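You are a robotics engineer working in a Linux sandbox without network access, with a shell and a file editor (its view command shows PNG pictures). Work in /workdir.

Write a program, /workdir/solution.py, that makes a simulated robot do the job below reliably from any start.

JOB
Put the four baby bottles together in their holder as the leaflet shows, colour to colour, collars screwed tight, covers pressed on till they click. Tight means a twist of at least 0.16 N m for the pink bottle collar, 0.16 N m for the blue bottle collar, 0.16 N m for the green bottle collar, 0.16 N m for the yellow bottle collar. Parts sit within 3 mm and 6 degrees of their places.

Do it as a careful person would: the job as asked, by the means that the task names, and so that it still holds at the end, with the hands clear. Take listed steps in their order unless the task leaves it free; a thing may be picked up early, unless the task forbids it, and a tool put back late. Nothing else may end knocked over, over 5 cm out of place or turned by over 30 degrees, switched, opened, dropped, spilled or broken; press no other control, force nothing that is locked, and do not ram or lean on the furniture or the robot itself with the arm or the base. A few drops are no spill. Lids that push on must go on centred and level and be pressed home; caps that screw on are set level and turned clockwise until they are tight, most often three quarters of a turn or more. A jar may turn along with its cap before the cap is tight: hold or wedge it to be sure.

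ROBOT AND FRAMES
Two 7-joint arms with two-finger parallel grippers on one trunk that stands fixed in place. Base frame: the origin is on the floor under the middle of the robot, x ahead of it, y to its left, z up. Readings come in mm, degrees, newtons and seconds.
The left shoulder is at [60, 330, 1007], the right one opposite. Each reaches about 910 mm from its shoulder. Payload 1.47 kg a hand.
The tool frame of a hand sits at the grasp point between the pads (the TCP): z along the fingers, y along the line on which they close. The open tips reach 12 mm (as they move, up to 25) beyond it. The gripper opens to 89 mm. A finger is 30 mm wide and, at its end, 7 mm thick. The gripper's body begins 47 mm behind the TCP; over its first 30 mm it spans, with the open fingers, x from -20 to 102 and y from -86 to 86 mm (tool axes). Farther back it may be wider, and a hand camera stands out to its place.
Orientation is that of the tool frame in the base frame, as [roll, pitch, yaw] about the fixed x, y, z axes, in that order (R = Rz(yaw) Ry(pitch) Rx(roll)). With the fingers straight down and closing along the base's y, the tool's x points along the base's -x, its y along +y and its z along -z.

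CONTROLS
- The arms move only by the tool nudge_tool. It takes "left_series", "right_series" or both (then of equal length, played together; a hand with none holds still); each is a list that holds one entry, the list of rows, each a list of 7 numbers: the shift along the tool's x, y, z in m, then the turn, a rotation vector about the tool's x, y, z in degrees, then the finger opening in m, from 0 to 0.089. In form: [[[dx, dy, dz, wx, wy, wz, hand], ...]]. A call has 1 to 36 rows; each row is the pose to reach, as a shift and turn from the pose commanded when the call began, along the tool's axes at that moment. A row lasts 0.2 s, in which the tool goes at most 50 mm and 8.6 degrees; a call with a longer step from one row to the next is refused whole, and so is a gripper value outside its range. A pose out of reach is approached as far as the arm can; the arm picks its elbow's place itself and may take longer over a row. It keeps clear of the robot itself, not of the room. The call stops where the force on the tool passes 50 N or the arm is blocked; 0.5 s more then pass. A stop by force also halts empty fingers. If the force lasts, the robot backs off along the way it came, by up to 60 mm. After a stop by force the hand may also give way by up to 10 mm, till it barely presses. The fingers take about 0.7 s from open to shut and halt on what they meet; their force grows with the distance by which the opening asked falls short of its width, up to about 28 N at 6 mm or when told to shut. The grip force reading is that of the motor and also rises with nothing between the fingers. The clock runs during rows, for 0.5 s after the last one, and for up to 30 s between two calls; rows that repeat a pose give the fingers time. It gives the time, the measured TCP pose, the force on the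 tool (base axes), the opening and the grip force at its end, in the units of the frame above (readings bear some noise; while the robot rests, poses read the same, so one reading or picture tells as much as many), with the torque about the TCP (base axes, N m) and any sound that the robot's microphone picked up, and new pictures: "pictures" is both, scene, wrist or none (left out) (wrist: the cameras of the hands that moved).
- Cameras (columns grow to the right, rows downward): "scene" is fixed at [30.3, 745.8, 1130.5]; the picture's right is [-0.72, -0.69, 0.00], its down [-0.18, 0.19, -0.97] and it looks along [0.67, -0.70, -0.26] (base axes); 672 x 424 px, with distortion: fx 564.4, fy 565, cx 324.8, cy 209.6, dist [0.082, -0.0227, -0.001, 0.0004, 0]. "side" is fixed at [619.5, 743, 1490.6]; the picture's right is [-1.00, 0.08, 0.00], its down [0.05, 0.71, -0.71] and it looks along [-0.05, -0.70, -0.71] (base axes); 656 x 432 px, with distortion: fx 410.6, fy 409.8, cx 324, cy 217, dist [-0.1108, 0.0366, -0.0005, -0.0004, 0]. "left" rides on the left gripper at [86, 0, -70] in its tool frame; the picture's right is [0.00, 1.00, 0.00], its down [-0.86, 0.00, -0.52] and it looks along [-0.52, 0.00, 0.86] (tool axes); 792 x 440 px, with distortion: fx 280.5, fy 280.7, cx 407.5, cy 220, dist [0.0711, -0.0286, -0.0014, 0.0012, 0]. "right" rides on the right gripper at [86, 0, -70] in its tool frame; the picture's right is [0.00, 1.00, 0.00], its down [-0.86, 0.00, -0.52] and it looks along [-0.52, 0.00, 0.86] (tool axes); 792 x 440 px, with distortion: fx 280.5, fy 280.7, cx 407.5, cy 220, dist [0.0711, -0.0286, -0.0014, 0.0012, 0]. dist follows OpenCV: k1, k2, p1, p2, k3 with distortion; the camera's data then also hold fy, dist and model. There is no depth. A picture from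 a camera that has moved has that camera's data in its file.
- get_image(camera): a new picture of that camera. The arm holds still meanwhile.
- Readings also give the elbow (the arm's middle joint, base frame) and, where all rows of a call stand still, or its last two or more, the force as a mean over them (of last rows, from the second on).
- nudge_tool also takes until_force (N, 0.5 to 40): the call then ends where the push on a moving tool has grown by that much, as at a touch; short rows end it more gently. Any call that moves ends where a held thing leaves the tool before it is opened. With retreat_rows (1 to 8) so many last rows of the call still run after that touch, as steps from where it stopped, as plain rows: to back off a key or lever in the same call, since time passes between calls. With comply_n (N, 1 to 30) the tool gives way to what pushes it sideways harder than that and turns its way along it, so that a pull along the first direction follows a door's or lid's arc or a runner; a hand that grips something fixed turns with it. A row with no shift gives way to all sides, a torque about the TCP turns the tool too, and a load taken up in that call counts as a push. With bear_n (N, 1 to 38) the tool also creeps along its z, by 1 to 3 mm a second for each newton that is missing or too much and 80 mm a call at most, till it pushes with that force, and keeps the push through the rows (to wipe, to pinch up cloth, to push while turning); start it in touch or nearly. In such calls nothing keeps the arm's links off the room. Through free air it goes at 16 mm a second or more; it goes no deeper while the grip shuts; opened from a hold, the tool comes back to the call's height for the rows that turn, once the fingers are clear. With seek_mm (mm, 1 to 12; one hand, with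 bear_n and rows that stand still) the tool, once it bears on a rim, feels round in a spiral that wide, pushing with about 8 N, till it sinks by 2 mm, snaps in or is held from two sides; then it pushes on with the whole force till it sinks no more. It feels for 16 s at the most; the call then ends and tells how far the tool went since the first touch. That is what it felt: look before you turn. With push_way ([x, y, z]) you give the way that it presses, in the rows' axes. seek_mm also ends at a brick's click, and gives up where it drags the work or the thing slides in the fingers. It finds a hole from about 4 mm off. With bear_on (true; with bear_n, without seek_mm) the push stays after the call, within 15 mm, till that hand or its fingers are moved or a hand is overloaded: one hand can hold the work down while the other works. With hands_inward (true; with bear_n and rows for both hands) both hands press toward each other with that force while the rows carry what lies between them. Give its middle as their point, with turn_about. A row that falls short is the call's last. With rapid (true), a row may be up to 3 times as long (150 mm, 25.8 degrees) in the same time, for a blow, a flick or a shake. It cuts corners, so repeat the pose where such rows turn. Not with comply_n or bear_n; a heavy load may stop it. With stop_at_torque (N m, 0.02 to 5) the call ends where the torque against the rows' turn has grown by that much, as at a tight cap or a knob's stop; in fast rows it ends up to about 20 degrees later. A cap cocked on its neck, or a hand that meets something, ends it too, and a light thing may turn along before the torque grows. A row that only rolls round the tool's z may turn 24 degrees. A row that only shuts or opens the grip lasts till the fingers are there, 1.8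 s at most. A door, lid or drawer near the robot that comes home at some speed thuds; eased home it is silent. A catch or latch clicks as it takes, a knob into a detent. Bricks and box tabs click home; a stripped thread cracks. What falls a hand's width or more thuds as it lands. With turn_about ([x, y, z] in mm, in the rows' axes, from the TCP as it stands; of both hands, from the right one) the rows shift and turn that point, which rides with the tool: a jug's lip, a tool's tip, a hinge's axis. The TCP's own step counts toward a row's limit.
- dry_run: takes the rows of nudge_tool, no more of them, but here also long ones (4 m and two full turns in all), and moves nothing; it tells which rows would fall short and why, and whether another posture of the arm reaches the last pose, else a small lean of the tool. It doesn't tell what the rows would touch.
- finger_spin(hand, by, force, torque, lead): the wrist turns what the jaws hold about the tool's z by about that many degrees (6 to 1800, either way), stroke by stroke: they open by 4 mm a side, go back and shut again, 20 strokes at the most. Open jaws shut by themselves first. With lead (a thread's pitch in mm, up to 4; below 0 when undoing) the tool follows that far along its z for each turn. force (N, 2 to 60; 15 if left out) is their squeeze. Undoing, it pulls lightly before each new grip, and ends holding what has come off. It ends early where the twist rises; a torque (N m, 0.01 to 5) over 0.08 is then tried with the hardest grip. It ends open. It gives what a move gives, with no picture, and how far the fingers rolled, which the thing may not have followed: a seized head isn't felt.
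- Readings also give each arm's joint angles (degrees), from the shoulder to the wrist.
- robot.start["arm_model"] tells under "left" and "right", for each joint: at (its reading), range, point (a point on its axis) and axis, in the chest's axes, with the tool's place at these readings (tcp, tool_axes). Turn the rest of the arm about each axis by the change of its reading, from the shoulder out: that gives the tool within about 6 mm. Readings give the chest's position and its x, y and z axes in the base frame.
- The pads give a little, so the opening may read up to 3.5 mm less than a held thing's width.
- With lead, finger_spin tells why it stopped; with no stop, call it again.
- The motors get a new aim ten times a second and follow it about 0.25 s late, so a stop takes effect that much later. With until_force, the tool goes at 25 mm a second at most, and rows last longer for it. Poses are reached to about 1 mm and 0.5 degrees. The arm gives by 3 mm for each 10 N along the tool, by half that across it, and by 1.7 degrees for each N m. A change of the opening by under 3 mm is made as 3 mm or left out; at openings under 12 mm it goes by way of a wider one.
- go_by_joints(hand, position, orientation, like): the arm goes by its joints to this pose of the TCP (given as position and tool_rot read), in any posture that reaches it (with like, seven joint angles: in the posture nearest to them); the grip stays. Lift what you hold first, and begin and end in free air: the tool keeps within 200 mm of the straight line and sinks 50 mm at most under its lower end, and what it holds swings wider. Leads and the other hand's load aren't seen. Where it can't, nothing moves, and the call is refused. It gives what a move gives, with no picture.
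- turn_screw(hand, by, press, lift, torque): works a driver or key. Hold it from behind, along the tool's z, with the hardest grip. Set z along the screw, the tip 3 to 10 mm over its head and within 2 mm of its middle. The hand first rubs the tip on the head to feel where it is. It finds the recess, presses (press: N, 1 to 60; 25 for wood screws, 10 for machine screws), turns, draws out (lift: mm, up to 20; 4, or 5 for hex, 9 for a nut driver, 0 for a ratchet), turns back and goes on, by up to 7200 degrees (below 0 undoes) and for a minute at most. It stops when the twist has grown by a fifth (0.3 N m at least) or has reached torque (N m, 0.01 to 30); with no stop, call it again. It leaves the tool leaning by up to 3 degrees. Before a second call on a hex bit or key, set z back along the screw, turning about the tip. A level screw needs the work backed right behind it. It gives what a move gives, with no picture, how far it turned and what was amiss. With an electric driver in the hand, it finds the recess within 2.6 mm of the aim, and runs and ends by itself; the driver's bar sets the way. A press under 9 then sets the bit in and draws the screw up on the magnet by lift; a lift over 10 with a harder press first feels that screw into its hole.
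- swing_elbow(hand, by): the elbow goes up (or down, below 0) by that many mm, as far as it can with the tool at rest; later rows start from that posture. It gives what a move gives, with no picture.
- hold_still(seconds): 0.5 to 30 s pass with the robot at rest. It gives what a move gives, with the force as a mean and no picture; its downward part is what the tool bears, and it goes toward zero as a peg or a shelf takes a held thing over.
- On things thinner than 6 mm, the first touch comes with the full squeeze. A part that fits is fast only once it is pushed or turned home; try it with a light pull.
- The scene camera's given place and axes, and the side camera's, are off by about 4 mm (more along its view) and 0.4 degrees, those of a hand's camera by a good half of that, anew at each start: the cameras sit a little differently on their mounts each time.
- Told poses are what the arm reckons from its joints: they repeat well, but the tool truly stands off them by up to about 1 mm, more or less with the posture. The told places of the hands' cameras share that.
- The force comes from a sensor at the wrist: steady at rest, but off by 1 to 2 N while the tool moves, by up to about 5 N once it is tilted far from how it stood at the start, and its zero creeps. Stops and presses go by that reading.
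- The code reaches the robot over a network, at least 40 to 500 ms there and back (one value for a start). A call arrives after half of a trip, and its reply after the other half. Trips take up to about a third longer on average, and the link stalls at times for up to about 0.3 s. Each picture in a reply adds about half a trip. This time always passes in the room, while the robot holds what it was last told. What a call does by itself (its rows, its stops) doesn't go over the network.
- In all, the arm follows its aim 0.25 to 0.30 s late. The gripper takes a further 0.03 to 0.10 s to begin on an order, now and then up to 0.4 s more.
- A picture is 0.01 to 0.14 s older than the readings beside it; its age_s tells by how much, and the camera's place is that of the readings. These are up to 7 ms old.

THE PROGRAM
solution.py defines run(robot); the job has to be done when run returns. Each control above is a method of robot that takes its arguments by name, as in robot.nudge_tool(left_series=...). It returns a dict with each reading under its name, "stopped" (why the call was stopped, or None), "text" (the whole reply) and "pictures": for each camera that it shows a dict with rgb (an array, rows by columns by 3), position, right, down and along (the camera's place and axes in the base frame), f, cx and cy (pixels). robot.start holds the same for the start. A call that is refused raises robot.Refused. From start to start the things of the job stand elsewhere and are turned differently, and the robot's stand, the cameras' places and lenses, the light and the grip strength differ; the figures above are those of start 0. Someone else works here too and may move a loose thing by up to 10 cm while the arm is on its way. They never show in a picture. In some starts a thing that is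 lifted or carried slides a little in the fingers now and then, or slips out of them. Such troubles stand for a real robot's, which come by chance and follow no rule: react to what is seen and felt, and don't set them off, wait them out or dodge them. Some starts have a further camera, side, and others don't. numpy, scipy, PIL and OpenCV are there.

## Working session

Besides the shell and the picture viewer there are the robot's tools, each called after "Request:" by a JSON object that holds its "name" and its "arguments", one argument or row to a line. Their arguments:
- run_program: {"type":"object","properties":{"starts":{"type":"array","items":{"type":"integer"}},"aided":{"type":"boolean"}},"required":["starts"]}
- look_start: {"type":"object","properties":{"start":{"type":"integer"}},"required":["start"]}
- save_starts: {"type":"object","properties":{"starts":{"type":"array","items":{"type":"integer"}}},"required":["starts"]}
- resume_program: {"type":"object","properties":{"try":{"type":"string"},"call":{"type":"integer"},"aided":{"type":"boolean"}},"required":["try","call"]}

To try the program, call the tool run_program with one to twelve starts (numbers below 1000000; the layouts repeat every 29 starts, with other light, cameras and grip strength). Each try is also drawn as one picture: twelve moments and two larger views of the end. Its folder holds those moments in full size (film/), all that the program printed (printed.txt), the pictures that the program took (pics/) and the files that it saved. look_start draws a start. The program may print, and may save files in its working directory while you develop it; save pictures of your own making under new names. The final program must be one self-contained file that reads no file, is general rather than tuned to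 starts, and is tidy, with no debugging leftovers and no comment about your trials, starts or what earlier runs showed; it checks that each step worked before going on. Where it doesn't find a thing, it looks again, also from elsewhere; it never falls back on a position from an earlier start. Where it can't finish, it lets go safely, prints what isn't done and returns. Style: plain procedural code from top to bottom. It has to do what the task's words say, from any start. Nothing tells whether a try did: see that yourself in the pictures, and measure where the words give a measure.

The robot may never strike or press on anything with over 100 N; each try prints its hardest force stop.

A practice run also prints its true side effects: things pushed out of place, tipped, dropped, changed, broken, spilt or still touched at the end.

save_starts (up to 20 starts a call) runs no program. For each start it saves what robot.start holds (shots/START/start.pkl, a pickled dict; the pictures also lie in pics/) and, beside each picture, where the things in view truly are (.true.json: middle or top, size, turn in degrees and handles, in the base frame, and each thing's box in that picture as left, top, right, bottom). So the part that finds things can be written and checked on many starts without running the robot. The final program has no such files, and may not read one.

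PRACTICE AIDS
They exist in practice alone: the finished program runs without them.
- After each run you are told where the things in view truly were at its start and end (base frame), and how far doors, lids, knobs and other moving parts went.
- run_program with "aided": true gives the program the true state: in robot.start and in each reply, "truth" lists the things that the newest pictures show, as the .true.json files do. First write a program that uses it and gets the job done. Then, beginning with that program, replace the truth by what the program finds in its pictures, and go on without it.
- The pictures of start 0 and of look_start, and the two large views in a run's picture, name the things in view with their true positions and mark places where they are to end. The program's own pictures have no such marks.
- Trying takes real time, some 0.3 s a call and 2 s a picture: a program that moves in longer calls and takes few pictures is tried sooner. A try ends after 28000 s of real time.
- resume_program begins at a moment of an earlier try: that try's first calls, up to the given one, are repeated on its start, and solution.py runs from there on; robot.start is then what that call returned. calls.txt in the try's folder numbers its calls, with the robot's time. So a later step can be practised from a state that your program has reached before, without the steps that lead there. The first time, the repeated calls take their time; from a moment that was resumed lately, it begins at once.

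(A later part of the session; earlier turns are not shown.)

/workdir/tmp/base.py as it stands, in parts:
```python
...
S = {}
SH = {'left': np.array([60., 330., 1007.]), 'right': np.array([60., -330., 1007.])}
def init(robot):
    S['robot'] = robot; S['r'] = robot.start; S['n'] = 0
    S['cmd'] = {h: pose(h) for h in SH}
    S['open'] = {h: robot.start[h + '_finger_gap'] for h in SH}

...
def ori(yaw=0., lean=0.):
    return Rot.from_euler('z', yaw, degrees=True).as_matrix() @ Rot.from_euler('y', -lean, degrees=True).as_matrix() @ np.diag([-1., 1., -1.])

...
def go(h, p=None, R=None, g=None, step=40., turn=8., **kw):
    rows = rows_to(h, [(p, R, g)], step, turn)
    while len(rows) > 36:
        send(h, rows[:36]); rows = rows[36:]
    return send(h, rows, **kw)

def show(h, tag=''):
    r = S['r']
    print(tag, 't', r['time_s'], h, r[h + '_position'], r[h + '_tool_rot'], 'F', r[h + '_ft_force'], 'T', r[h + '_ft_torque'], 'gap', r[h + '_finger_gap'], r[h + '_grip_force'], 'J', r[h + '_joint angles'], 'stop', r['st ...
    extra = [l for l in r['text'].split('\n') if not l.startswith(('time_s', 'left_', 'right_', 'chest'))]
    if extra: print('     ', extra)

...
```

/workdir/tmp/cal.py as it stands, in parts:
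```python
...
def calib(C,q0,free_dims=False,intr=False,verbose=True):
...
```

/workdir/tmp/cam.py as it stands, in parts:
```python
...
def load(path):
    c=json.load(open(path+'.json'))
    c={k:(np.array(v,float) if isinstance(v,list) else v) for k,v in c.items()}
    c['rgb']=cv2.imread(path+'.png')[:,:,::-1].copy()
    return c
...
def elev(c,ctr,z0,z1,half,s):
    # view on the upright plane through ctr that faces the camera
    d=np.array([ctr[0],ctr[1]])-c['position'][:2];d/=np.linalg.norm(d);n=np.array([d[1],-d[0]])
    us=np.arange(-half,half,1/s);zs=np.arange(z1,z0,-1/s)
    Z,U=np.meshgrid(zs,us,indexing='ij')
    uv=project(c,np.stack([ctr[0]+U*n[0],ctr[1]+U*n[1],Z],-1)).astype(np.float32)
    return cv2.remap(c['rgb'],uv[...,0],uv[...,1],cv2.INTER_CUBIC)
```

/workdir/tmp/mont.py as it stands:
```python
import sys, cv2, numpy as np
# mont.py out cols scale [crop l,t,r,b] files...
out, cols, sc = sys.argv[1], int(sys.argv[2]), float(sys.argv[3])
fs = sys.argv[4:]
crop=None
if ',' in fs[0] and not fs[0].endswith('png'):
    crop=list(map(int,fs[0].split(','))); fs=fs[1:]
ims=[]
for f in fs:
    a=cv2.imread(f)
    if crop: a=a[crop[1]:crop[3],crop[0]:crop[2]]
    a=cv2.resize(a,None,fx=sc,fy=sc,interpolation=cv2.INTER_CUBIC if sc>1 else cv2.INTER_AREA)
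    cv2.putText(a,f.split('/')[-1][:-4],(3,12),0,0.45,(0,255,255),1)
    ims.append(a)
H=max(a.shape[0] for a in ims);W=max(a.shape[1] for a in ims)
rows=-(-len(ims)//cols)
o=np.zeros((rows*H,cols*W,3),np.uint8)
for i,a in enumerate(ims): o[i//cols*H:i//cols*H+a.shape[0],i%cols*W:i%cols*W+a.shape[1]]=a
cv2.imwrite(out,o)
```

View /workdir/tmp/a.png

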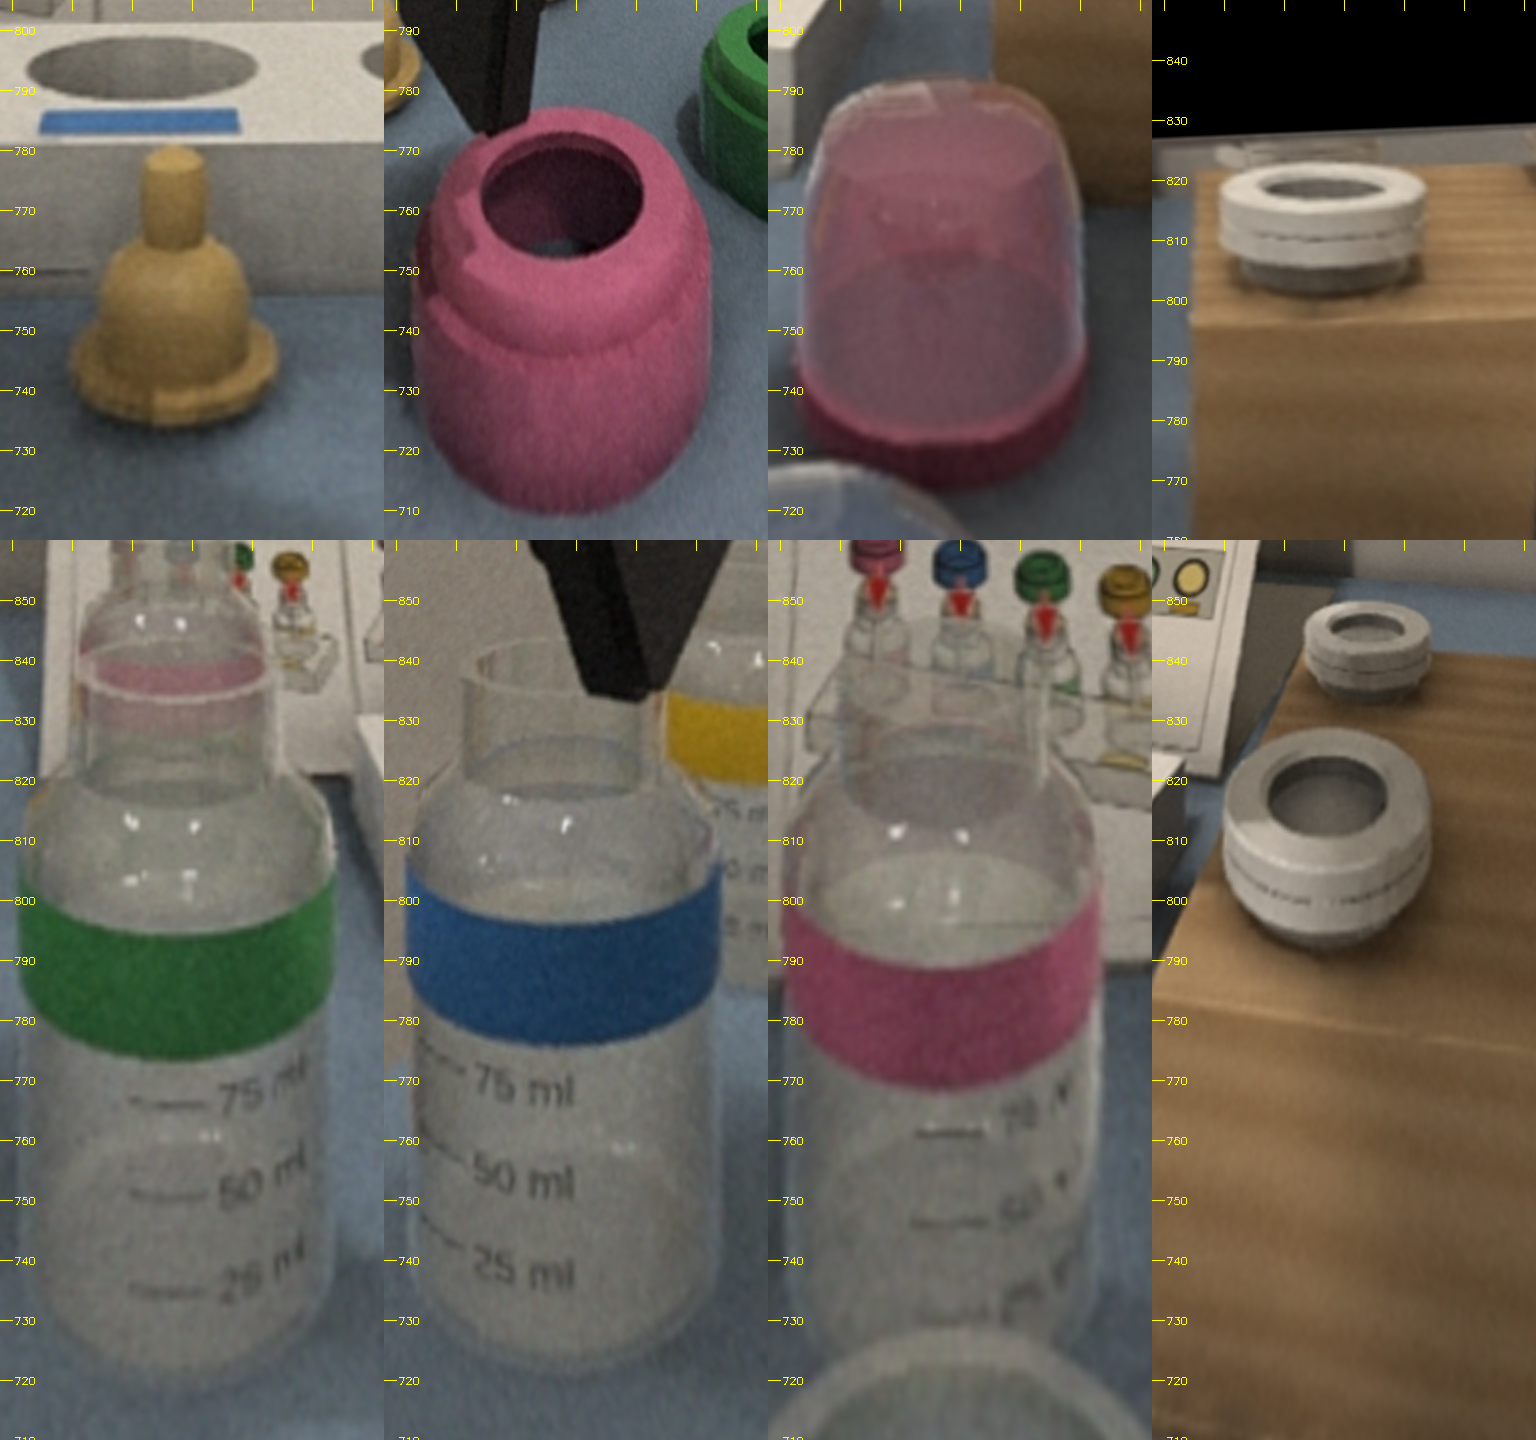

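```bash
cd /workdir; cat > tmp/kin.py <<'E'
import pickle, numpy as np
from scipy.spatial.transform import Rotation as Rot
from scipy.optimize import least_squares
AM=pickle.load(open('/workdir/shots/0/start.pkl','rb'))['arm_model']
def fk(h,q,upto=7):
    m=AM[h];R=np.eye(3);t=np.zeros(3)
    for i in range(upto):
        a=np.array(m['axis'][i]);a/=np.linalg.norm(a);p=np.array(m['point'][i])
        Q=Rot.from_rotvec(a*(q[i]-m['at'][i]),degrees=True).as_matrix()
        t=R@(p-Q@p)+t;R=R@Q
    if upto<7: return R@np.array(m['point'][upto])+t+[0,0,1007]
    return R@np.array(m['tcp'])+t+[0,0,1007],R@np.array(m['tool_axes']).T
def ori(yaw,lean):
    return Rot.from_euler('z',yaw,degrees=True).as_matrix()@Rot.from_euler('y',-lean,degrees=True).as_matrix()@np.diag([1.,-1,-1])
def ik(h,p,R,q0):
    def res(q):
        a,B=fk(h,q);return np.r_[a-p,Rot.from_matrix(R.T@B).as_rotvec(degrees=True)*3,1e-3*(q-q0)]
    s=least_squares(res,np.array(q0,float));return s.x,np.linalg.norm(s.fun[:6])
if __name__=='__main__':
    np.set_printoptions(suppress=True,precision=1,linewidth=200)
    for h,y in(('left',250),('right',-250)):
        for q0 in ([0,10,0,100,0,60,0],[0,-10,0,100,0,60,0]):
            for p in ([600,y,950],[750,y,850]):
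                q,e=ik(h,np.array(p),ori(-8*np.sign(y),20),np.array(q0));print(h,p,q,e,fk(h,q,3))
    import glob
    for s in range(29):
        d=pickle.load(open(f'shots/{s}/start.pkl','rb'));print(s,d['left_joint angles'],d['right_joint angles'],d['left_tool_rot'],list(d['pictures'])[3:])
E
python3 tmp/kin.py
```

```text
left [600, 250, 950] [  4.3   3.1   4.2 123.3  -0.7  33.6   1. ] 2.448681000646548e-05 [ 127.7  321.  1296.7]
left [750, 250, 850] [ 4.6 37.9  2.3 90.2 -1.5 31.9 -0.7] 1.137008301541301e-05 [ 280.5  310.1 1206. ]
left [600, 250, 950] [  4.4   3.1   4.2 123.3  -0.7  33.6   1. ] 2.1414932086626894e-05 [ 127.7  321.  1296.7]
left [750, 250, 850] [ 4.7 37.9  2.2 90.2 -1.4 31.9 -0.7] 1.2650795471411436e-05 [ 280.4  309.8 1206. ]
right [600, -250, 950] [  4.3   3.1   4.2 123.3  -0.7  33.6   1. ] 2.44793281561909e-05 [ 127.8 -321.  1296.7]
right [750, -250, 850] [ 4.6 37.9  2.3 90.2 -1.5 32.  -0.7] 1.1359571351135956e-05 [ 280.5 -310.1 1206. ]
right [600, -250, 950] [  4.4   3.1   4.1 123.3  -0.7  33.6   1. ] 2.140711941267438e-05 [ 127.8 -321.  1296.7]
right [750, -250, 850] [ 4.7 37.9  2.2 90.2 -1.4 32.  -0.7] 1.264781417059012e-05 [ 280.5 -309.8 1206. ]
0 [87.3, -30.6, -63.4, 119.7, -27.9, 76.8, -145.5] [83.2, -21.2, -52.0, 124.5, -17.7, 70.0, -140.6] [180.0, 0.1, -179.9] ['side']
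1 [34.8, -28.7, -16.1, 124.7, -7.7, 83.0, -158.5] [83.4, -18.2, -49.9, 115.7, -14.2, 76.7, -141.8] [-180.0, 0.0, -180.0] ['side']
2 [69.7, -24.9, -48.5, 117.6, -18.8, 80.0, -152.7] [83.0, -21.8, -50.3, 119.9, -17.1, 75.1, -140.6] [179.9, 0.1, 180.0] ['side']
3 [83.2, -34.3, -61.3, 123.6, -30.6, 76.5, -145.4] [50.8, -9.3, -21.5, 115.8, -3.6, 72.9, -149.4] [180.0, 0.1, -179.9] ['side']
4 [36.6, -25.0, -16.2, 125.5, -6.9, 78.7, -156.8] [86.1, -22.0, -51.4, 115.3, -17.4, 79.3, -139.7] [-180.0, 0.0, 180.0] ['side']
5 [69.6, -20.0, -39.6, 119.3, -13.0, 76.7, -145.2] [83.4, -17.6, -49.2, 111.8, -13.4, 80.1, -142.1] [179.9, 0.0, -180.0] ['side']
6 [36.1, -26.1, -16.1, 125.1, -7.1, 80.3, -157.3] [60.2, -25.3, -22.2, 121.0, -9.4, 82.7, -138.9] [180.0, -0.1, 179.9] ['side']
7 [37.5, -20.7, -14.7, 117.3, -5.2, 82.8, -155.7] [98.0, -38.5, -63.8, 120.3, -34.4, 80.9, -133.7] [180.0, 0.0, 180.0] ['side']
8 [91.0, -28.6, -67.9, 121.9, -28.0, 71.8, -144.9] [53.6, -9.4, -24.4, 119.0, -4.1, 69.6, -149.2] [179.9, 0.1, 179.9] ['side']
9 [79.2, -27.7, -48.9, 126.5, -21.4, 73.7, -140.0] [-20.1, 8.3, -21.1, 87.8, 3.0, 84.5, 138.8] [-179.9, 0.0, 180.0] ['side']
10 [90.1, -29.2, -66.9, 121.7, -28.1, 72.8, -144.9] [46.9, -8.2, -18.6, 122.3, -2.9, 65.5, -150.3] [-180.0, 0.1, -180.0] ['side']
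11 [36.9, -23.9, -16.0, 124.8, -6.6, 78.4, -156.4] [82.6, -24.1, -50.7, 123.6, -19.3, 73.2, -139.8] [180.0, 0.0, -180.0] ['side']
12 [39.0, -16.7, -14.2, 116.7, -4.1, 79.6, -154.0] [86.0, -21.4, -50.8, 113.0, -16.7, 81.2, -140.1] [180.0, 0.0, 179.9] ['side']
13 [111.4, -45.6, -81.0, 101.2, -45.0, 88.4, -144.3] [86.8, -19.8, -51.8, 113.3, -15.9, 79.6, -140.2] [179.9, 0.1, 180.0] ['side']
14 [61.5, -27.0, -23.3, 120.6, -10.4, 84.6, -138.5] [-34.8, 8.2, -3.3, 104.0, 0.5, 67.8, 141.7] [180.0, 0.0, -180.0] ['side']
15 [38.6, -17.0, -15.1, 126.8, -4.6, 69.7, -154.2] [55.6, -10.0, -25.7, 112.8, -4.4, 76.3, -148.7] [-180.0, 0.0, 180.0] ['side']
16 [38.9, -18.2, -15.2, 122.3, -5.0, 75.4, -154.3] [107.3, -27.9, -71.3, 115.3, -27.2, 76.0, -134.6] [179.9, 0.0, 180.0] ['side']
17 [76.0, -28.9, -52.1, 125.0, -23.3, 75.1, -146.0] [-48.8, -15.2, 9.2, 112.2, 2.4, 82.8, 139.7] [179.9, 0.0, 180.0] ['side']
18 [34.3, -29.2, -15.9, 122.8, -7.7, 85.5, -159.1] [-47.3, -15.5, 9.1, 117.3, 2.5, 78.0, 140.9] [180.0, 0.0, 180.0] ['side']
19 [36.3, -25.2, -16.0, 124.1, -6.8, 80.3, -157.1] [85.6, -23.6, -51.1, 117.1, -18.6, 78.8, -139.3] [180.0, 0.0, -180.0] ['side']
20 [35.4, -27.8, -16.7, 127.1, -7.8, 79.8, -158.0] [-54.0, 40.0, 86.3, 97.5, -40.4, 81.9, -142.1] [-179.9, 0.0, -179.9] ['side']
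21 [34.9, -28.1, -15.9, 122.7, -7.3, 84.6, -158.6] [55.9, -10.9, -26.8, 118.3, -5.1, 71.4, -148.9] [-179.9, -0.1, 179.9] ['side']
22 [37.7, -21.9, -15.8, 124.1, -6.0, 77.0, -155.7] [49.3, -16.9, -11.4, 113.1, -3.3, 83.5, -141.2] [180.0, 0.0, 180.0] ['side']
23 [65.3, -26.4, -42.1, 117.1, -17.5, 83.4, -151.7] [-55.2, 39.8, 88.6, 100.4, -40.4, 81.1, -139.5] [-180.0, 0.0, -180.0] ['side']
24 [39.6, -15.2, -14.2, 119.0, -3.7, 75.7, -153.1] [83.7, -26.1, -48.8, 115.8, -19.6, 82.5, -139.4] [-179.9, 0.0, -179.9] ['side']
25 [34.8, -11.0, -23.0, 120.9, -4.6, 69.4, -166.3] [32.6, -6.1, -3.1, 114.4, -0.4, 71.7, -150.4] [179.9, -0.1, 179.9] ['side']
26 [37.8, -21.7, -15.7, 123.4, -5.9, 77.6, -155.6] [83.3, -17.1, -50.6, 118.0, -13.7, 73.6, -142.0] [-180.0, 0.0, -180.0] ['side']
27 [39.5, -15.8, -14.5, 119.9, -4.0, 75.4, -153.4] [83.3, -19.0, -50.3, 117.8, -15.0, 75.1, -141.4] [-180.0, 0.0, -180.0] ['side']
28 [39.0, -17.2, -14.5, 118.5, -4.3, 78.2, -154.0] [82.4, -24.7, -50.2, 122.2, -19.3, 74.9, -140.0] [180.0, 0.0, -180.0] ['side']
```

```bash
cd /workdir; sed -i 's/np.diag(\[-1., 1., -1.\])/np.diag([1., -1., -1.])/' tmp/base.py; cat >> tmp/base.py <<'E'

def jump(h, p, R, like):
    S['r'] = S['robot'].go_by_joints(hand=h, position=[float(v) for v in p], orientation=[float(v) for v in Rot.from_matrix(R).as_euler('xyz', degrees=True)], like=like)
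    S['cmd'][h] = (np.array(p, float), R)

def snap(cam, name=None):
    r = S['robot'].get_image(camera=cam)
    return r

def rad(h, p):
    d = np.array(p[:2]) - SH[h][:2]
    return np.degrees(np.arctan2(d[1], d[0]))
E
cat > tmp/e2.py <<'E'

def run(robot):
    init(robot)
    jump('left', [520, 300, 1020], ori(0, 10), [0, 0, 0, 120, 0, 50, 0]); show('left')
    jump('right', [520, -300, 1020], ori(0, 10), [0, 0, 0, 120, 0, 50, 0]); show('right')
    h = 'left'
    for p, yaw, lean in (([700, 150, 950], -10, 25), ([700, 120, 900], 40, 20), ([700, 80, 900], -60, 25), ([720, 100, 860], -15, 35), ([640, 200, 1000], 0, 20)):
        go(h, p, ori(yaw, lean), pictures='wrist'); show(h)
        robot.hold_still(seconds=1)
        r = snap(h); print(r['text'] if p[2] == 950 else '', r.get('left_position'))
    go(h, [300, 480, 1050], ori(45, 0))
    for g in (89, 70, 52, 34, 11, 0):
        go(h, g=g, pictures='both'); show(h)
    go(h, [300, 480, 1050], ori(-45, 0), g=89)
    go(h, g=89, pictures='both'); show(h)
    go(h, g=48, pictures='both'); show(h)
    h = 'right'
    for p, yaw, lean in (([650, -100, 1000], 15, 20), ([700, 0, 930], 25, 25), ([680, 30, 900], 70, 25), ([720, -20, 900], -10, 30), ([740, 100, 880], 32, 40)):
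        go(h, p, ori(yaw, lean), pictures='wrist'); show(h)
        robot.hold_still(seconds=1)
        r = snap(h)
    snap('scene'); snap('side')
E
cat tmp/base.py tmp/e2.py > solution.py
```

```text
(no output)
```

Request:
{"name": "run_program", "arguments": {
  "starts": [0]
}}

```text
start 0: the program ran to its end; ended at 66 s after 44 calls; force stops 0; side effects: none; picture: runs/005_start0/film.png
truly, at the start (base frame, mm): pink baby bottle middle [748.0, 324.0, 789.0], turned -68.0 degrees; vent tube middle [721.0, -119.0, 784.0], turned -84.0 degrees; bottle teat middle [646.0, 198.0, 760.0], turned -98.0 degrees; blue baby bottle middle [621.0, 414.0, 789.0], turned -89.0 degrees; vent tube middle [728.0, -185.0, 784.0], turned -84.0 degrees; bottle teat middle [666.0, 138.0, 760.0], turned -83.0 degrees; green baby bottle middle [626.0, 323.0, 789.0], turned -74.0 degrees; vent tube middle [787.0, -112.0, 784.0], turned -84.0 degrees; bottle teat middle [630.0, 80.0, 760.0], turned -104.0 degrees; yellow baby bottle middle [728.0, 417.0, 789.0], turned -89.0 degrees; vent tube middle [794.0, -178.0, 784.0], turned -84.0 degrees; bottle teat middle [650.0, 15.0, 760.0], turned -108.0 degrees; pink bottle collar middle [548.0, 73.0, 752.0], turned -96.0 degrees; pink teat cover middle [647.0, -97.0, 762.0], turned -97.0 degrees; blue bottle collar middle [568.0, 218.0, 752.0], turned -117.0 degrees; blue teat cover middle [558.0, -98.0, 762.0], turned -83.0 degrees
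truly, at the end (base frame, mm): pink baby bottle middle [748.0, 324.0, 789.0], turned -68.0 degrees; vent tube middle [721.0, -119.0, 784.0], turned -84.0 degrees; bottle teat middle [646.0, 198.0, 760.0], turned -98.0 degrees; blue baby bottle middle [621.0, 414.0, 789.0], turned -89.0 degrees; vent tube middle [728.0, -185.0, 784.0], turned -84.0 degrees; bottle teat middle [666.0, 138.0, 760.0], turned -83.0 degrees; green baby bottle middle [626.0, 323.0, 789.0], turned -74.0 degrees; vent tube middle [787.0, -112.0, 784.0], turned -84.0 degrees; bottle teat middle [630.0, 80.0, 760.0], turned -104.0 degrees; yellow baby bottle middle [728.0, 417.0, 789.0], turned -89.0 degrees; vent tube middle [794.0, -178.0, 784.0], turned -84.0 degrees; bottle teat middle [650.0, 15.0, 760.0], turned -108.0 degrees; pink bottle collar middle [548.0, 73.0, 752.0], turned -96.0 degrees; pink teat cover middle [647.0, -97.0, 762.0], turned -97.0 degrees; blue bottle collar middle [568.0, 218.0, 752.0], turned -117.0 degrees; blue teat cover middle [558.0, -98.0, 762.0], turned -83.0 degrees
 None
      ["left joints allow a turn about the tool's z of: [280.0, -250.0]"]
 t 37.2 left [300.0, 480.5, 1050.1] [-179.9, 0.2, 44.9] F [0.0, 0.0, -0.1] T [0.0, 0.01, -0.01] gap 34.0 0.0 J [-2.7, -42.0, -20.5, 136.2, -13.6, 84.3, 28.1] stop None
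      ["left joints allow a turn about the tool's z of: [280.0, -250.0]"]
 t 38.3 left [300.0, 480.5, 1050.1] [-179.9, 0.2, 44.9] F [-0.1, 0.0, 0.0] T [-0.01, 0.0, -0.01] gap 10.8 0.1 J [-2.7, -42.0, -20.5, 136.2, -13.6, 84.3, 28.1] stop None
      ["left joints allow a turn about the tool's z of: [280.0, -250.0]"]
 t 39.4 left [300.0, 480.5, 1050.1] [-179.9, 0.2, 44.9] F [0.0, -0.1, 0.0] T [0.01, 0.02, -0.01] gap 0.0 22.5 J [-2.7, -42.0, -20.5, 136.2, -13.6, 84.3, 28.1] stop None
      ["left joints allow a turn about the tool's z of: [280.0, -250.0]"]
 t 43.4 left [299.9, 480.3, 1049.8] [180.0, 0.0, -44.9] F [0.0, -0.1, 0.0] T [0.0, 0.01, 0.01] gap 88.8 0.0 J [22.0, -51.5, -34.8, 135.2, -26.5, 90.7, -46.6] stop None
      ["left joints allow a turn about the tool's z of: [190.0, -340.0]"]
 t 44.8 left [299.9, 480.3, 1049.8] [180.0, 0.0, -44.9] F [0.1, -0.3, 0.0] T [0.04, 0.02, 0.01] gap 48.4 0.1 J [22.0, -51.5, -34.8, 135.2, -26.5, 90.7, -46.6] stop None
      ["left joints allow a turn about the tool's z of: [190.0, -340.0]"]
 t 46.9 right [649.9, -99.6, 999.4] [180.0, -20.1, 15.1] F [-0.2, -0.1, -0.1] T [0.02, -0.04, 0.01] gap 88.8 0.1 J [14.2, 16.6, 8.8, 97.4, -6.9, 46.4, 11.0] stop None
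      ["right joints allow a turn about the tool's z of: [170.0, -210.0]"]
 t 50.9 right [700.4, -0.3, 930.7] [179.9, -24.9, 25.0] F [-0.2, 0.2, 0.2] T [-0.03, -0.03, -0.01] gap 88.8 0.0 J [19.5, 35.1, 10.3, 83.8, -11.1, 37.1, 9.1] stop None
      ["right joints allow a turn about the tool's z of: [200.0, -210.0]"]
 t 55.5 right [679.4, 30.0, 899.6] [-179.8, -25.0, 69.9] F [0.0, -0.5, 0.3] T [0.05, 0.0, 0.02] gap 88.8 0.1 J [4.3, 44.3, 31.2, 78.1, -5.0, 44.0, -42.6] stop None
      ["right joints allow a turn about the tool's z of: [240.0, -150.0]"]
 t 60.1 right [719.5, -20.0, 900.5] [-179.9, -30.2, -10.0] F [0.1, 0.2, -0.4] T [-0.02, 0.0, -0.03] gap 88.8 0.2 J [39.1, 40.4, -13.8, 81.1, -17.1, 36.9, 52.1] stop None
      ["right joints allow a turn about the tool's z of: [160.0, -240.0]"]
 t 63.7 right [740.2, 100.3, 880.0] [180.0, -39.8, 31.9] F [0.4, -0.1, 0.2] T [0.0, 0.05, 0.04] gap 88.8 0.1 J [25.4, 51.9, 9.3, 72.3, -17.9, 17.0, 11.9] stop None
      ["right joints allow a turn about the tool's z of: [200.0, -210.0]"]
```

```bash
cd /workdir; ls runs/005_start0/pics/*.png | xargs -n1 basename | tr '\n' ' '; grep -v "joints allow" runs/005_start0/printed.txt | cut -c1-210 | head -24
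```

```text
000_left.png 000_right.png 000_scene.png 000_side.png 004_left.png 006_left.png 007_left.png 010_left.png 011_left.png 014_left.png 015_left.png 018_left.png 019_left.png 021_left.png 024_left.png 024_scene.png 025_left.png 025_scene.png 026_left.png 026_scene.png 027_left.png 027_scene.png 028_left.png 028_scene.png 029_left.png 029_scene.png 031_left.png 031_scene.png 032_left.png 032_scene.png 033_right.png 035_right.png 036_right.png 039_right.png 040_right.png 043_right.png 044_right.png 046_right.png 047_right.png 050_right.png 051_scene.png 052_side.png  t 3.8 left [520.3, 299.7, 1019.7] [-179.9, -9.9, -0.1] F [0.1, -0.1, -0.5] T [0.01, 0.01, 0.01] gap 88.8 0.0 J [4.3, -10.7, -0.2, 122.5, -0.9, 58.4, 4.5] stop None
 t 7.5 right [519.8, -300.2, 1020.0] [-179.8, -9.8, 0.0] F [0.0, 0.1, 0.2] T [-0.03, 0.01, 0.0] gap 88.8 0.1 J [4.2, -10.7, -0.2, 122.4, -0.6, 58.5, 4.2] stop None
 t 9.5 left [701.2, 150.4, 950.4] [179.8, -24.8, -9.6] F [0.3, -0.3, -0.3] T [0.03, 0.01, 0.01] gap 88.8 0.2 J [12.0, 22.8, 4.8, 99.0, -7.8, 33.8, 11.9] stop None
taken None
 t 13.5 left [699.8, 119.5, 900.3] [-179.9, -20.1, 39.9] F [0.1, -0.1, -0.3] T [0.01, 0.03, 0.02] gap 88.8 0.1 J [30.8, 37.3, -10.4, 80.0, -14.3, 54.8, 70.4] stop None
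 None
 t 18.6 left [700.2, 80.1, 900.7] [179.9, -25.2, -60.1] F [0.6, 0.6, -0.4] T [-0.1, 0.06, -0.03] gap 88.8 0.0 J [-6.9, 37.6, 31.1, 88.8, -1.4, 39.3, -43.6] stop None
 None
 t 22.2 left [720.3, 99.7, 860.3] [179.9, -34.9, -14.7] F [0.4, -0.5, -1.0] T [0.03, -0.04, 0.02] gap 88.8 0.1 J [22.2, 34.2, -3.5, 103.3, -6.4, 7.9, 11.2] stop None
 None
 t 26.4 left [640.0, 199.7, 1000.2] [-180.0, -20.1, -0.1] F [0.2, -0.2, -0.7] T [0.02, 0.0, 0.02] gap 88.8 0.1 J [21.2, 9.3, -7.6, 106.9, -5.0, 44.5, 16.7] stop None
 None
 t 33.7 left [300.0, 480.5, 1050.1] [-179.9, -0.3, 44.9] F [0.1, -0.2, -0.1] T [0.03, 0.02, -0.02] gap 88.8 0.1 J [-2.8, -42.4, -20.3, 136.6, -13.8, 83.9, 28.2] stop None
 t 34.9 left [300.1, 480.5, 1050.1] [-179.9, 0.2, 44.9] F [0.0, -0.2, 0.0] T [0.03, 0.01, 0.0] gap 70.0 0.0 J [-2.7, -42.0, -20.5, 136.2, -13.6, 84.3, 28.1] stop None
 t 36.0 left [300.0, 480.5, 1050.1] [-179.9, 0.2, 44.9] F [0.1, -0.1, 0.0] T [0.01, 0.04, -0.01] gap 52.0 0.0 J [-2.7, -42.0, -20.5, 136.2, -13.6, 84.3, 28.1] stop None
 t 37.2 left [300.0, 480.5, 1050.1] [-179.9, 0.2, 44.9] F [0.0, 0.0, -0.1] T [0.0, 0.01, -0.01] gap 34.0 0.0 J [-2.7, -42.0, -20.5, 136.2, -13.6, 84.3, 28.1] stop None
 t 38.3 left [300.0, 480.5, 1050.1] [-179.9, 0.2, 44.9] F [-0.1, 0.0, 0.0] T [-0.01, 0.0, -0.01] gap 10.8 0.1 J [-2.7, -42.0, -20.5, 136.2, -13.6, 84.3, 28.1] stop None
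 t 39.4 left [300.0, 480.5, 1050.1] [-179.9, 0.2, 44.9] F [0.0, -0.1, 0.0] T [0.01, 0.02, -0.01] gap 0.0 22.5 J [-2.7, -42.0, -20.5, 136.2, -13.6, 84.3, 28.1] stop None
 t 43.4 left [299.9, 480.3, 1049.8] [180.0, 0.0, -44.9] F [0.0, -0.1, 0.0] T [0.0, 0.01, 0.01] gap 88.8 0.0 J [22.0, -51.5, -34.8, 135.2, -26.5, 90.7, -46.6] stop None
 t 44.8 left [299.9, 480.3, 1049.8] [180.0, 0.0, -44.9] F [0.1, -0.3, 0.0] T [0.04, 0.02, 0.01] gap 48.4 0.1 J [22.0, -51.5, -34.8, 135.2, -26.5, 90.7, -46.6] stop None
 t 46.9 right [649.9, -99.6, 999.4] [180.0, -20.1, 15.1] F [-0.2, -0.1, -0.1] T [0.02, -0.04, 0.01] gap 88.8 0.1 J [14.2, 16.6, 8.8, 97.4, -6.9, 46.4, 11.0] stop None
 t 50.9 right [700.4, -0.3, 930.7] [179.9, -24.9, 25.0] F [-0.2, 0.2, 0.2] T [-0.03, -0.03, -0.01] gap 88.8 0.0 J [19.5, 35.1, 10.3, 83.8, -11.1, 37.1, 9.1] stop None
 t 55.5 right [679.4, 30.0, 899.6] [-179.8, -25.0, 69.9] F [0.0, -0.5, 0.3] T [0.05, 0.0, 0.02] gap 88.8 0.1 J [4.3, 44.3, 31.2, 78.1, -5.0, 44.0, -42.6] stop None
 t 60.1 right [719.5, -20.0, 900.5] [-179.9, -30.2, -10.0] F [0.1, 0.2, -0.4] T [-0.02, 0.0, -0.03] gap 88.8 0.2 J [39.1, 40.4, -13.8, 81.1, -17.1, 36.9, 52.1] stop None
```

```bash
cd /workdir; P=runs/005_start0/pics; python3 tmp/mont.py tmp/a.png 2 1 $P/{006,014,021,026,028}_left.png $P/035_right.png $P/{024,032}_scene.png; cat > tmp/m.py <<'E'
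import sys; sys.path.insert(0,'tmp')
from cal import *
np.set_printoptions(suppress=True,linewidth=200)
P='runs/005_start0/pics/'
A=['004_left','007_left','011_left','015_left','019_left','033_right','036_right','040_right','044_right','047_right']
B=['006_left','010_left','014_left','018_left','021_left','035_right','039_right','043_right','046_right','050_right']
for N in (A,B):
    q,m=calib({n:load(P+n) for n in N},[751,105,770,0,78,27,20,7,40.6],True)
E
python3 tmp/m.py
```

```text
[751.2  105.13 769.72  -0.14  78.    26.94  20.     6.97  40.95]
{'left': array([ 2.23,  0.73,  1.61,  0.2 , -0.17,  0.05,  0.  , -0.  , -0.  ]), 'right': array([ 0.48,  1.18, -2.  ,  0.07, -0.38,  0.13, -0.  ,  0.  ,  0.  ])}
004_left 231 0.16 [ 0.23  0.53  0.56 -0.03  0.    0.02]
007_left 195 0.12 [-0.18 -0.18  0.12  0.01 -0.01  0.  ]
011_left 210 0.2 [ 0.65 -0.44 -0.52  0.01  0.02 -0.03]
015_left 211 0.17 [-0.59  0.39  0.08 -0.01 -0.01 -0.  ]
019_left 246 0.11 [-0.05 -0.28 -0.21  0.02 -0.    0.  ]
033_right 244 0.12 [ 0.05 -0.09 -0.34  0.02 -0.01  0.  ]
036_right 239 0.14 [-0.19  0.07  0.29 -0.01  0.   -0.01]
040_right 192 0.13 [ 0.19  0.47  0.19 -0.02  0.01  0.01]
044_right 229 0.15 [-0.66 -0.06 -0.41  0.   -0.04 -0.01]
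047_right 207 0.13 [ 0.61 -0.35  0.22  0.01  0.04  0.02]
[751.15 105.07 768.83  -0.09  78.    26.94  20.     6.97  40.95]
{'left': array([ 2.28,  0.8 ,  2.19,  0.27, -0.16,  0.06,  0.  , -0.  ,  0.  ]), 'right': array([ 0.09,  1.49, -0.73,  0.12, -0.32,  0.07, -0.  , -0.  , -0.  ])}
006_left 226 0.11 [ 0.19  0.06 -0.03 -0.    0.01  0.01]
010_left 185 0.14 [-0.42 -0.18 -0.09  0.01 -0.02 -0.01]
014_left 204 0.11 [ 0.16 -0.22 -0.08  0.    0.    0.  ]
018_left 207 0.18 [ 0.21  0.45  0.18 -0.01  0.01  0.01]
021_left 246 0.1 [-0.09 -0.09  0.06  0.01 -0.01 -0.01]
035_right 247 0.11 [ 0.03  0.23 -0.08 -0.01 -0.   -0.01]
039_right 233 0.13 [ 0.02 -0.02  0.08  0.    0.   -0.  ]
043_right 195 0.12 [ 0.38  0.37  0.01 -0.02  0.02  0.01]
046_right 233 0.13 [-0.42 -0.2  -0.2   0.01 -0.03 -0.01]
050_right 207 0.13 [-0.   -0.34  0.18  0.01  0.    0.01]
```

View /workdir/tmp/a.png

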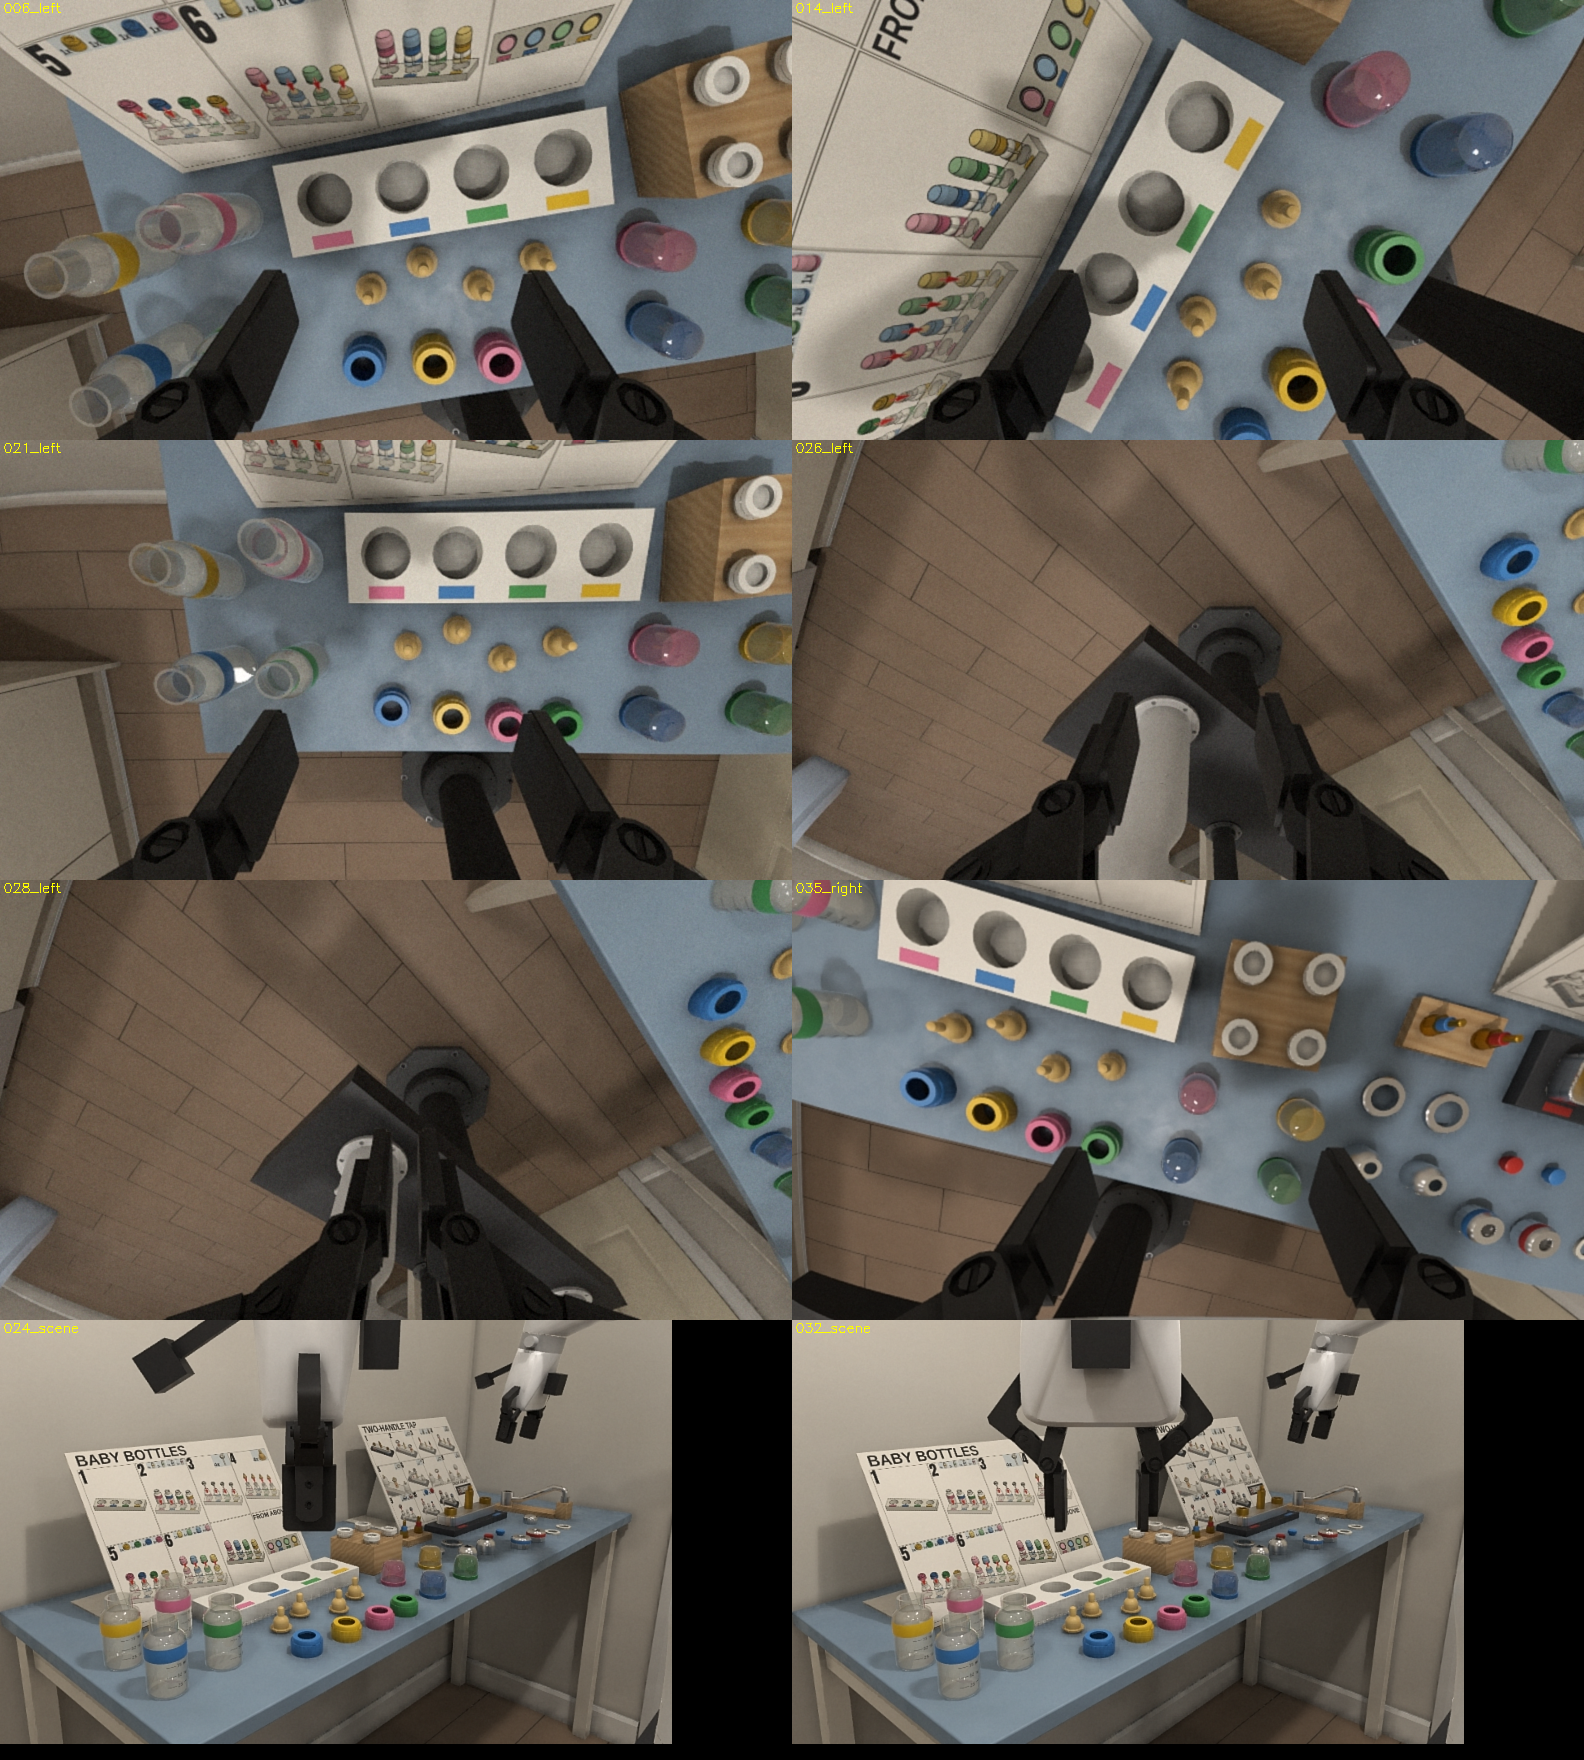

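```bash
cd /workdir; cat > tmp/m.py <<'E'
import sys; sys.path.insert(0,'tmp')
from cal import *
P='runs/005_start0/pics/'
def view(n,ctr,z0,z1,half,s):
    a=elev(load(P+n),ctr,z0,z1,half,s).copy()
    a=np.clip(255*(a/255.)**.6,0,255).astype(np.uint8)
    for z in range(1020,int(z1),10):
        y=int((z1-z)*s);cv2.line(a,(0,y),(a.shape[1],y),(255,255,0) if z==1050 else (90,90,0));cv2.putText(a,str(1050-z),(4,y+4),0,.35,(255,0,0))
    for u in range(-int(half//10*10),int(half),10):
        x=int((half+u)*s);cv2.line(a,(x,0),(x,a.shape[0]),(255,255,0) if u==0 else (90,90,0));cv2.putText(a,str(u),(x-8,12),0,.3,(255,0,0))
    return a
r1=np.hstack([view('031_scene',(300,480.3),1015,1140,100,3.9),view('032_scene',(300,480.3),1015,1140,100,3.9)])
r2=np.hstack([view('024_scene',(300,480.3),1015,1140,100,3.9),view('029_scene',(300,480.3),1015,1140,100,3.9)])
cv2.imwrite('tmp/a.png',np.vstack([r1,r2])[:,:,::-1])
E
python3 tmp/m.py
```

```text
(no output)
```

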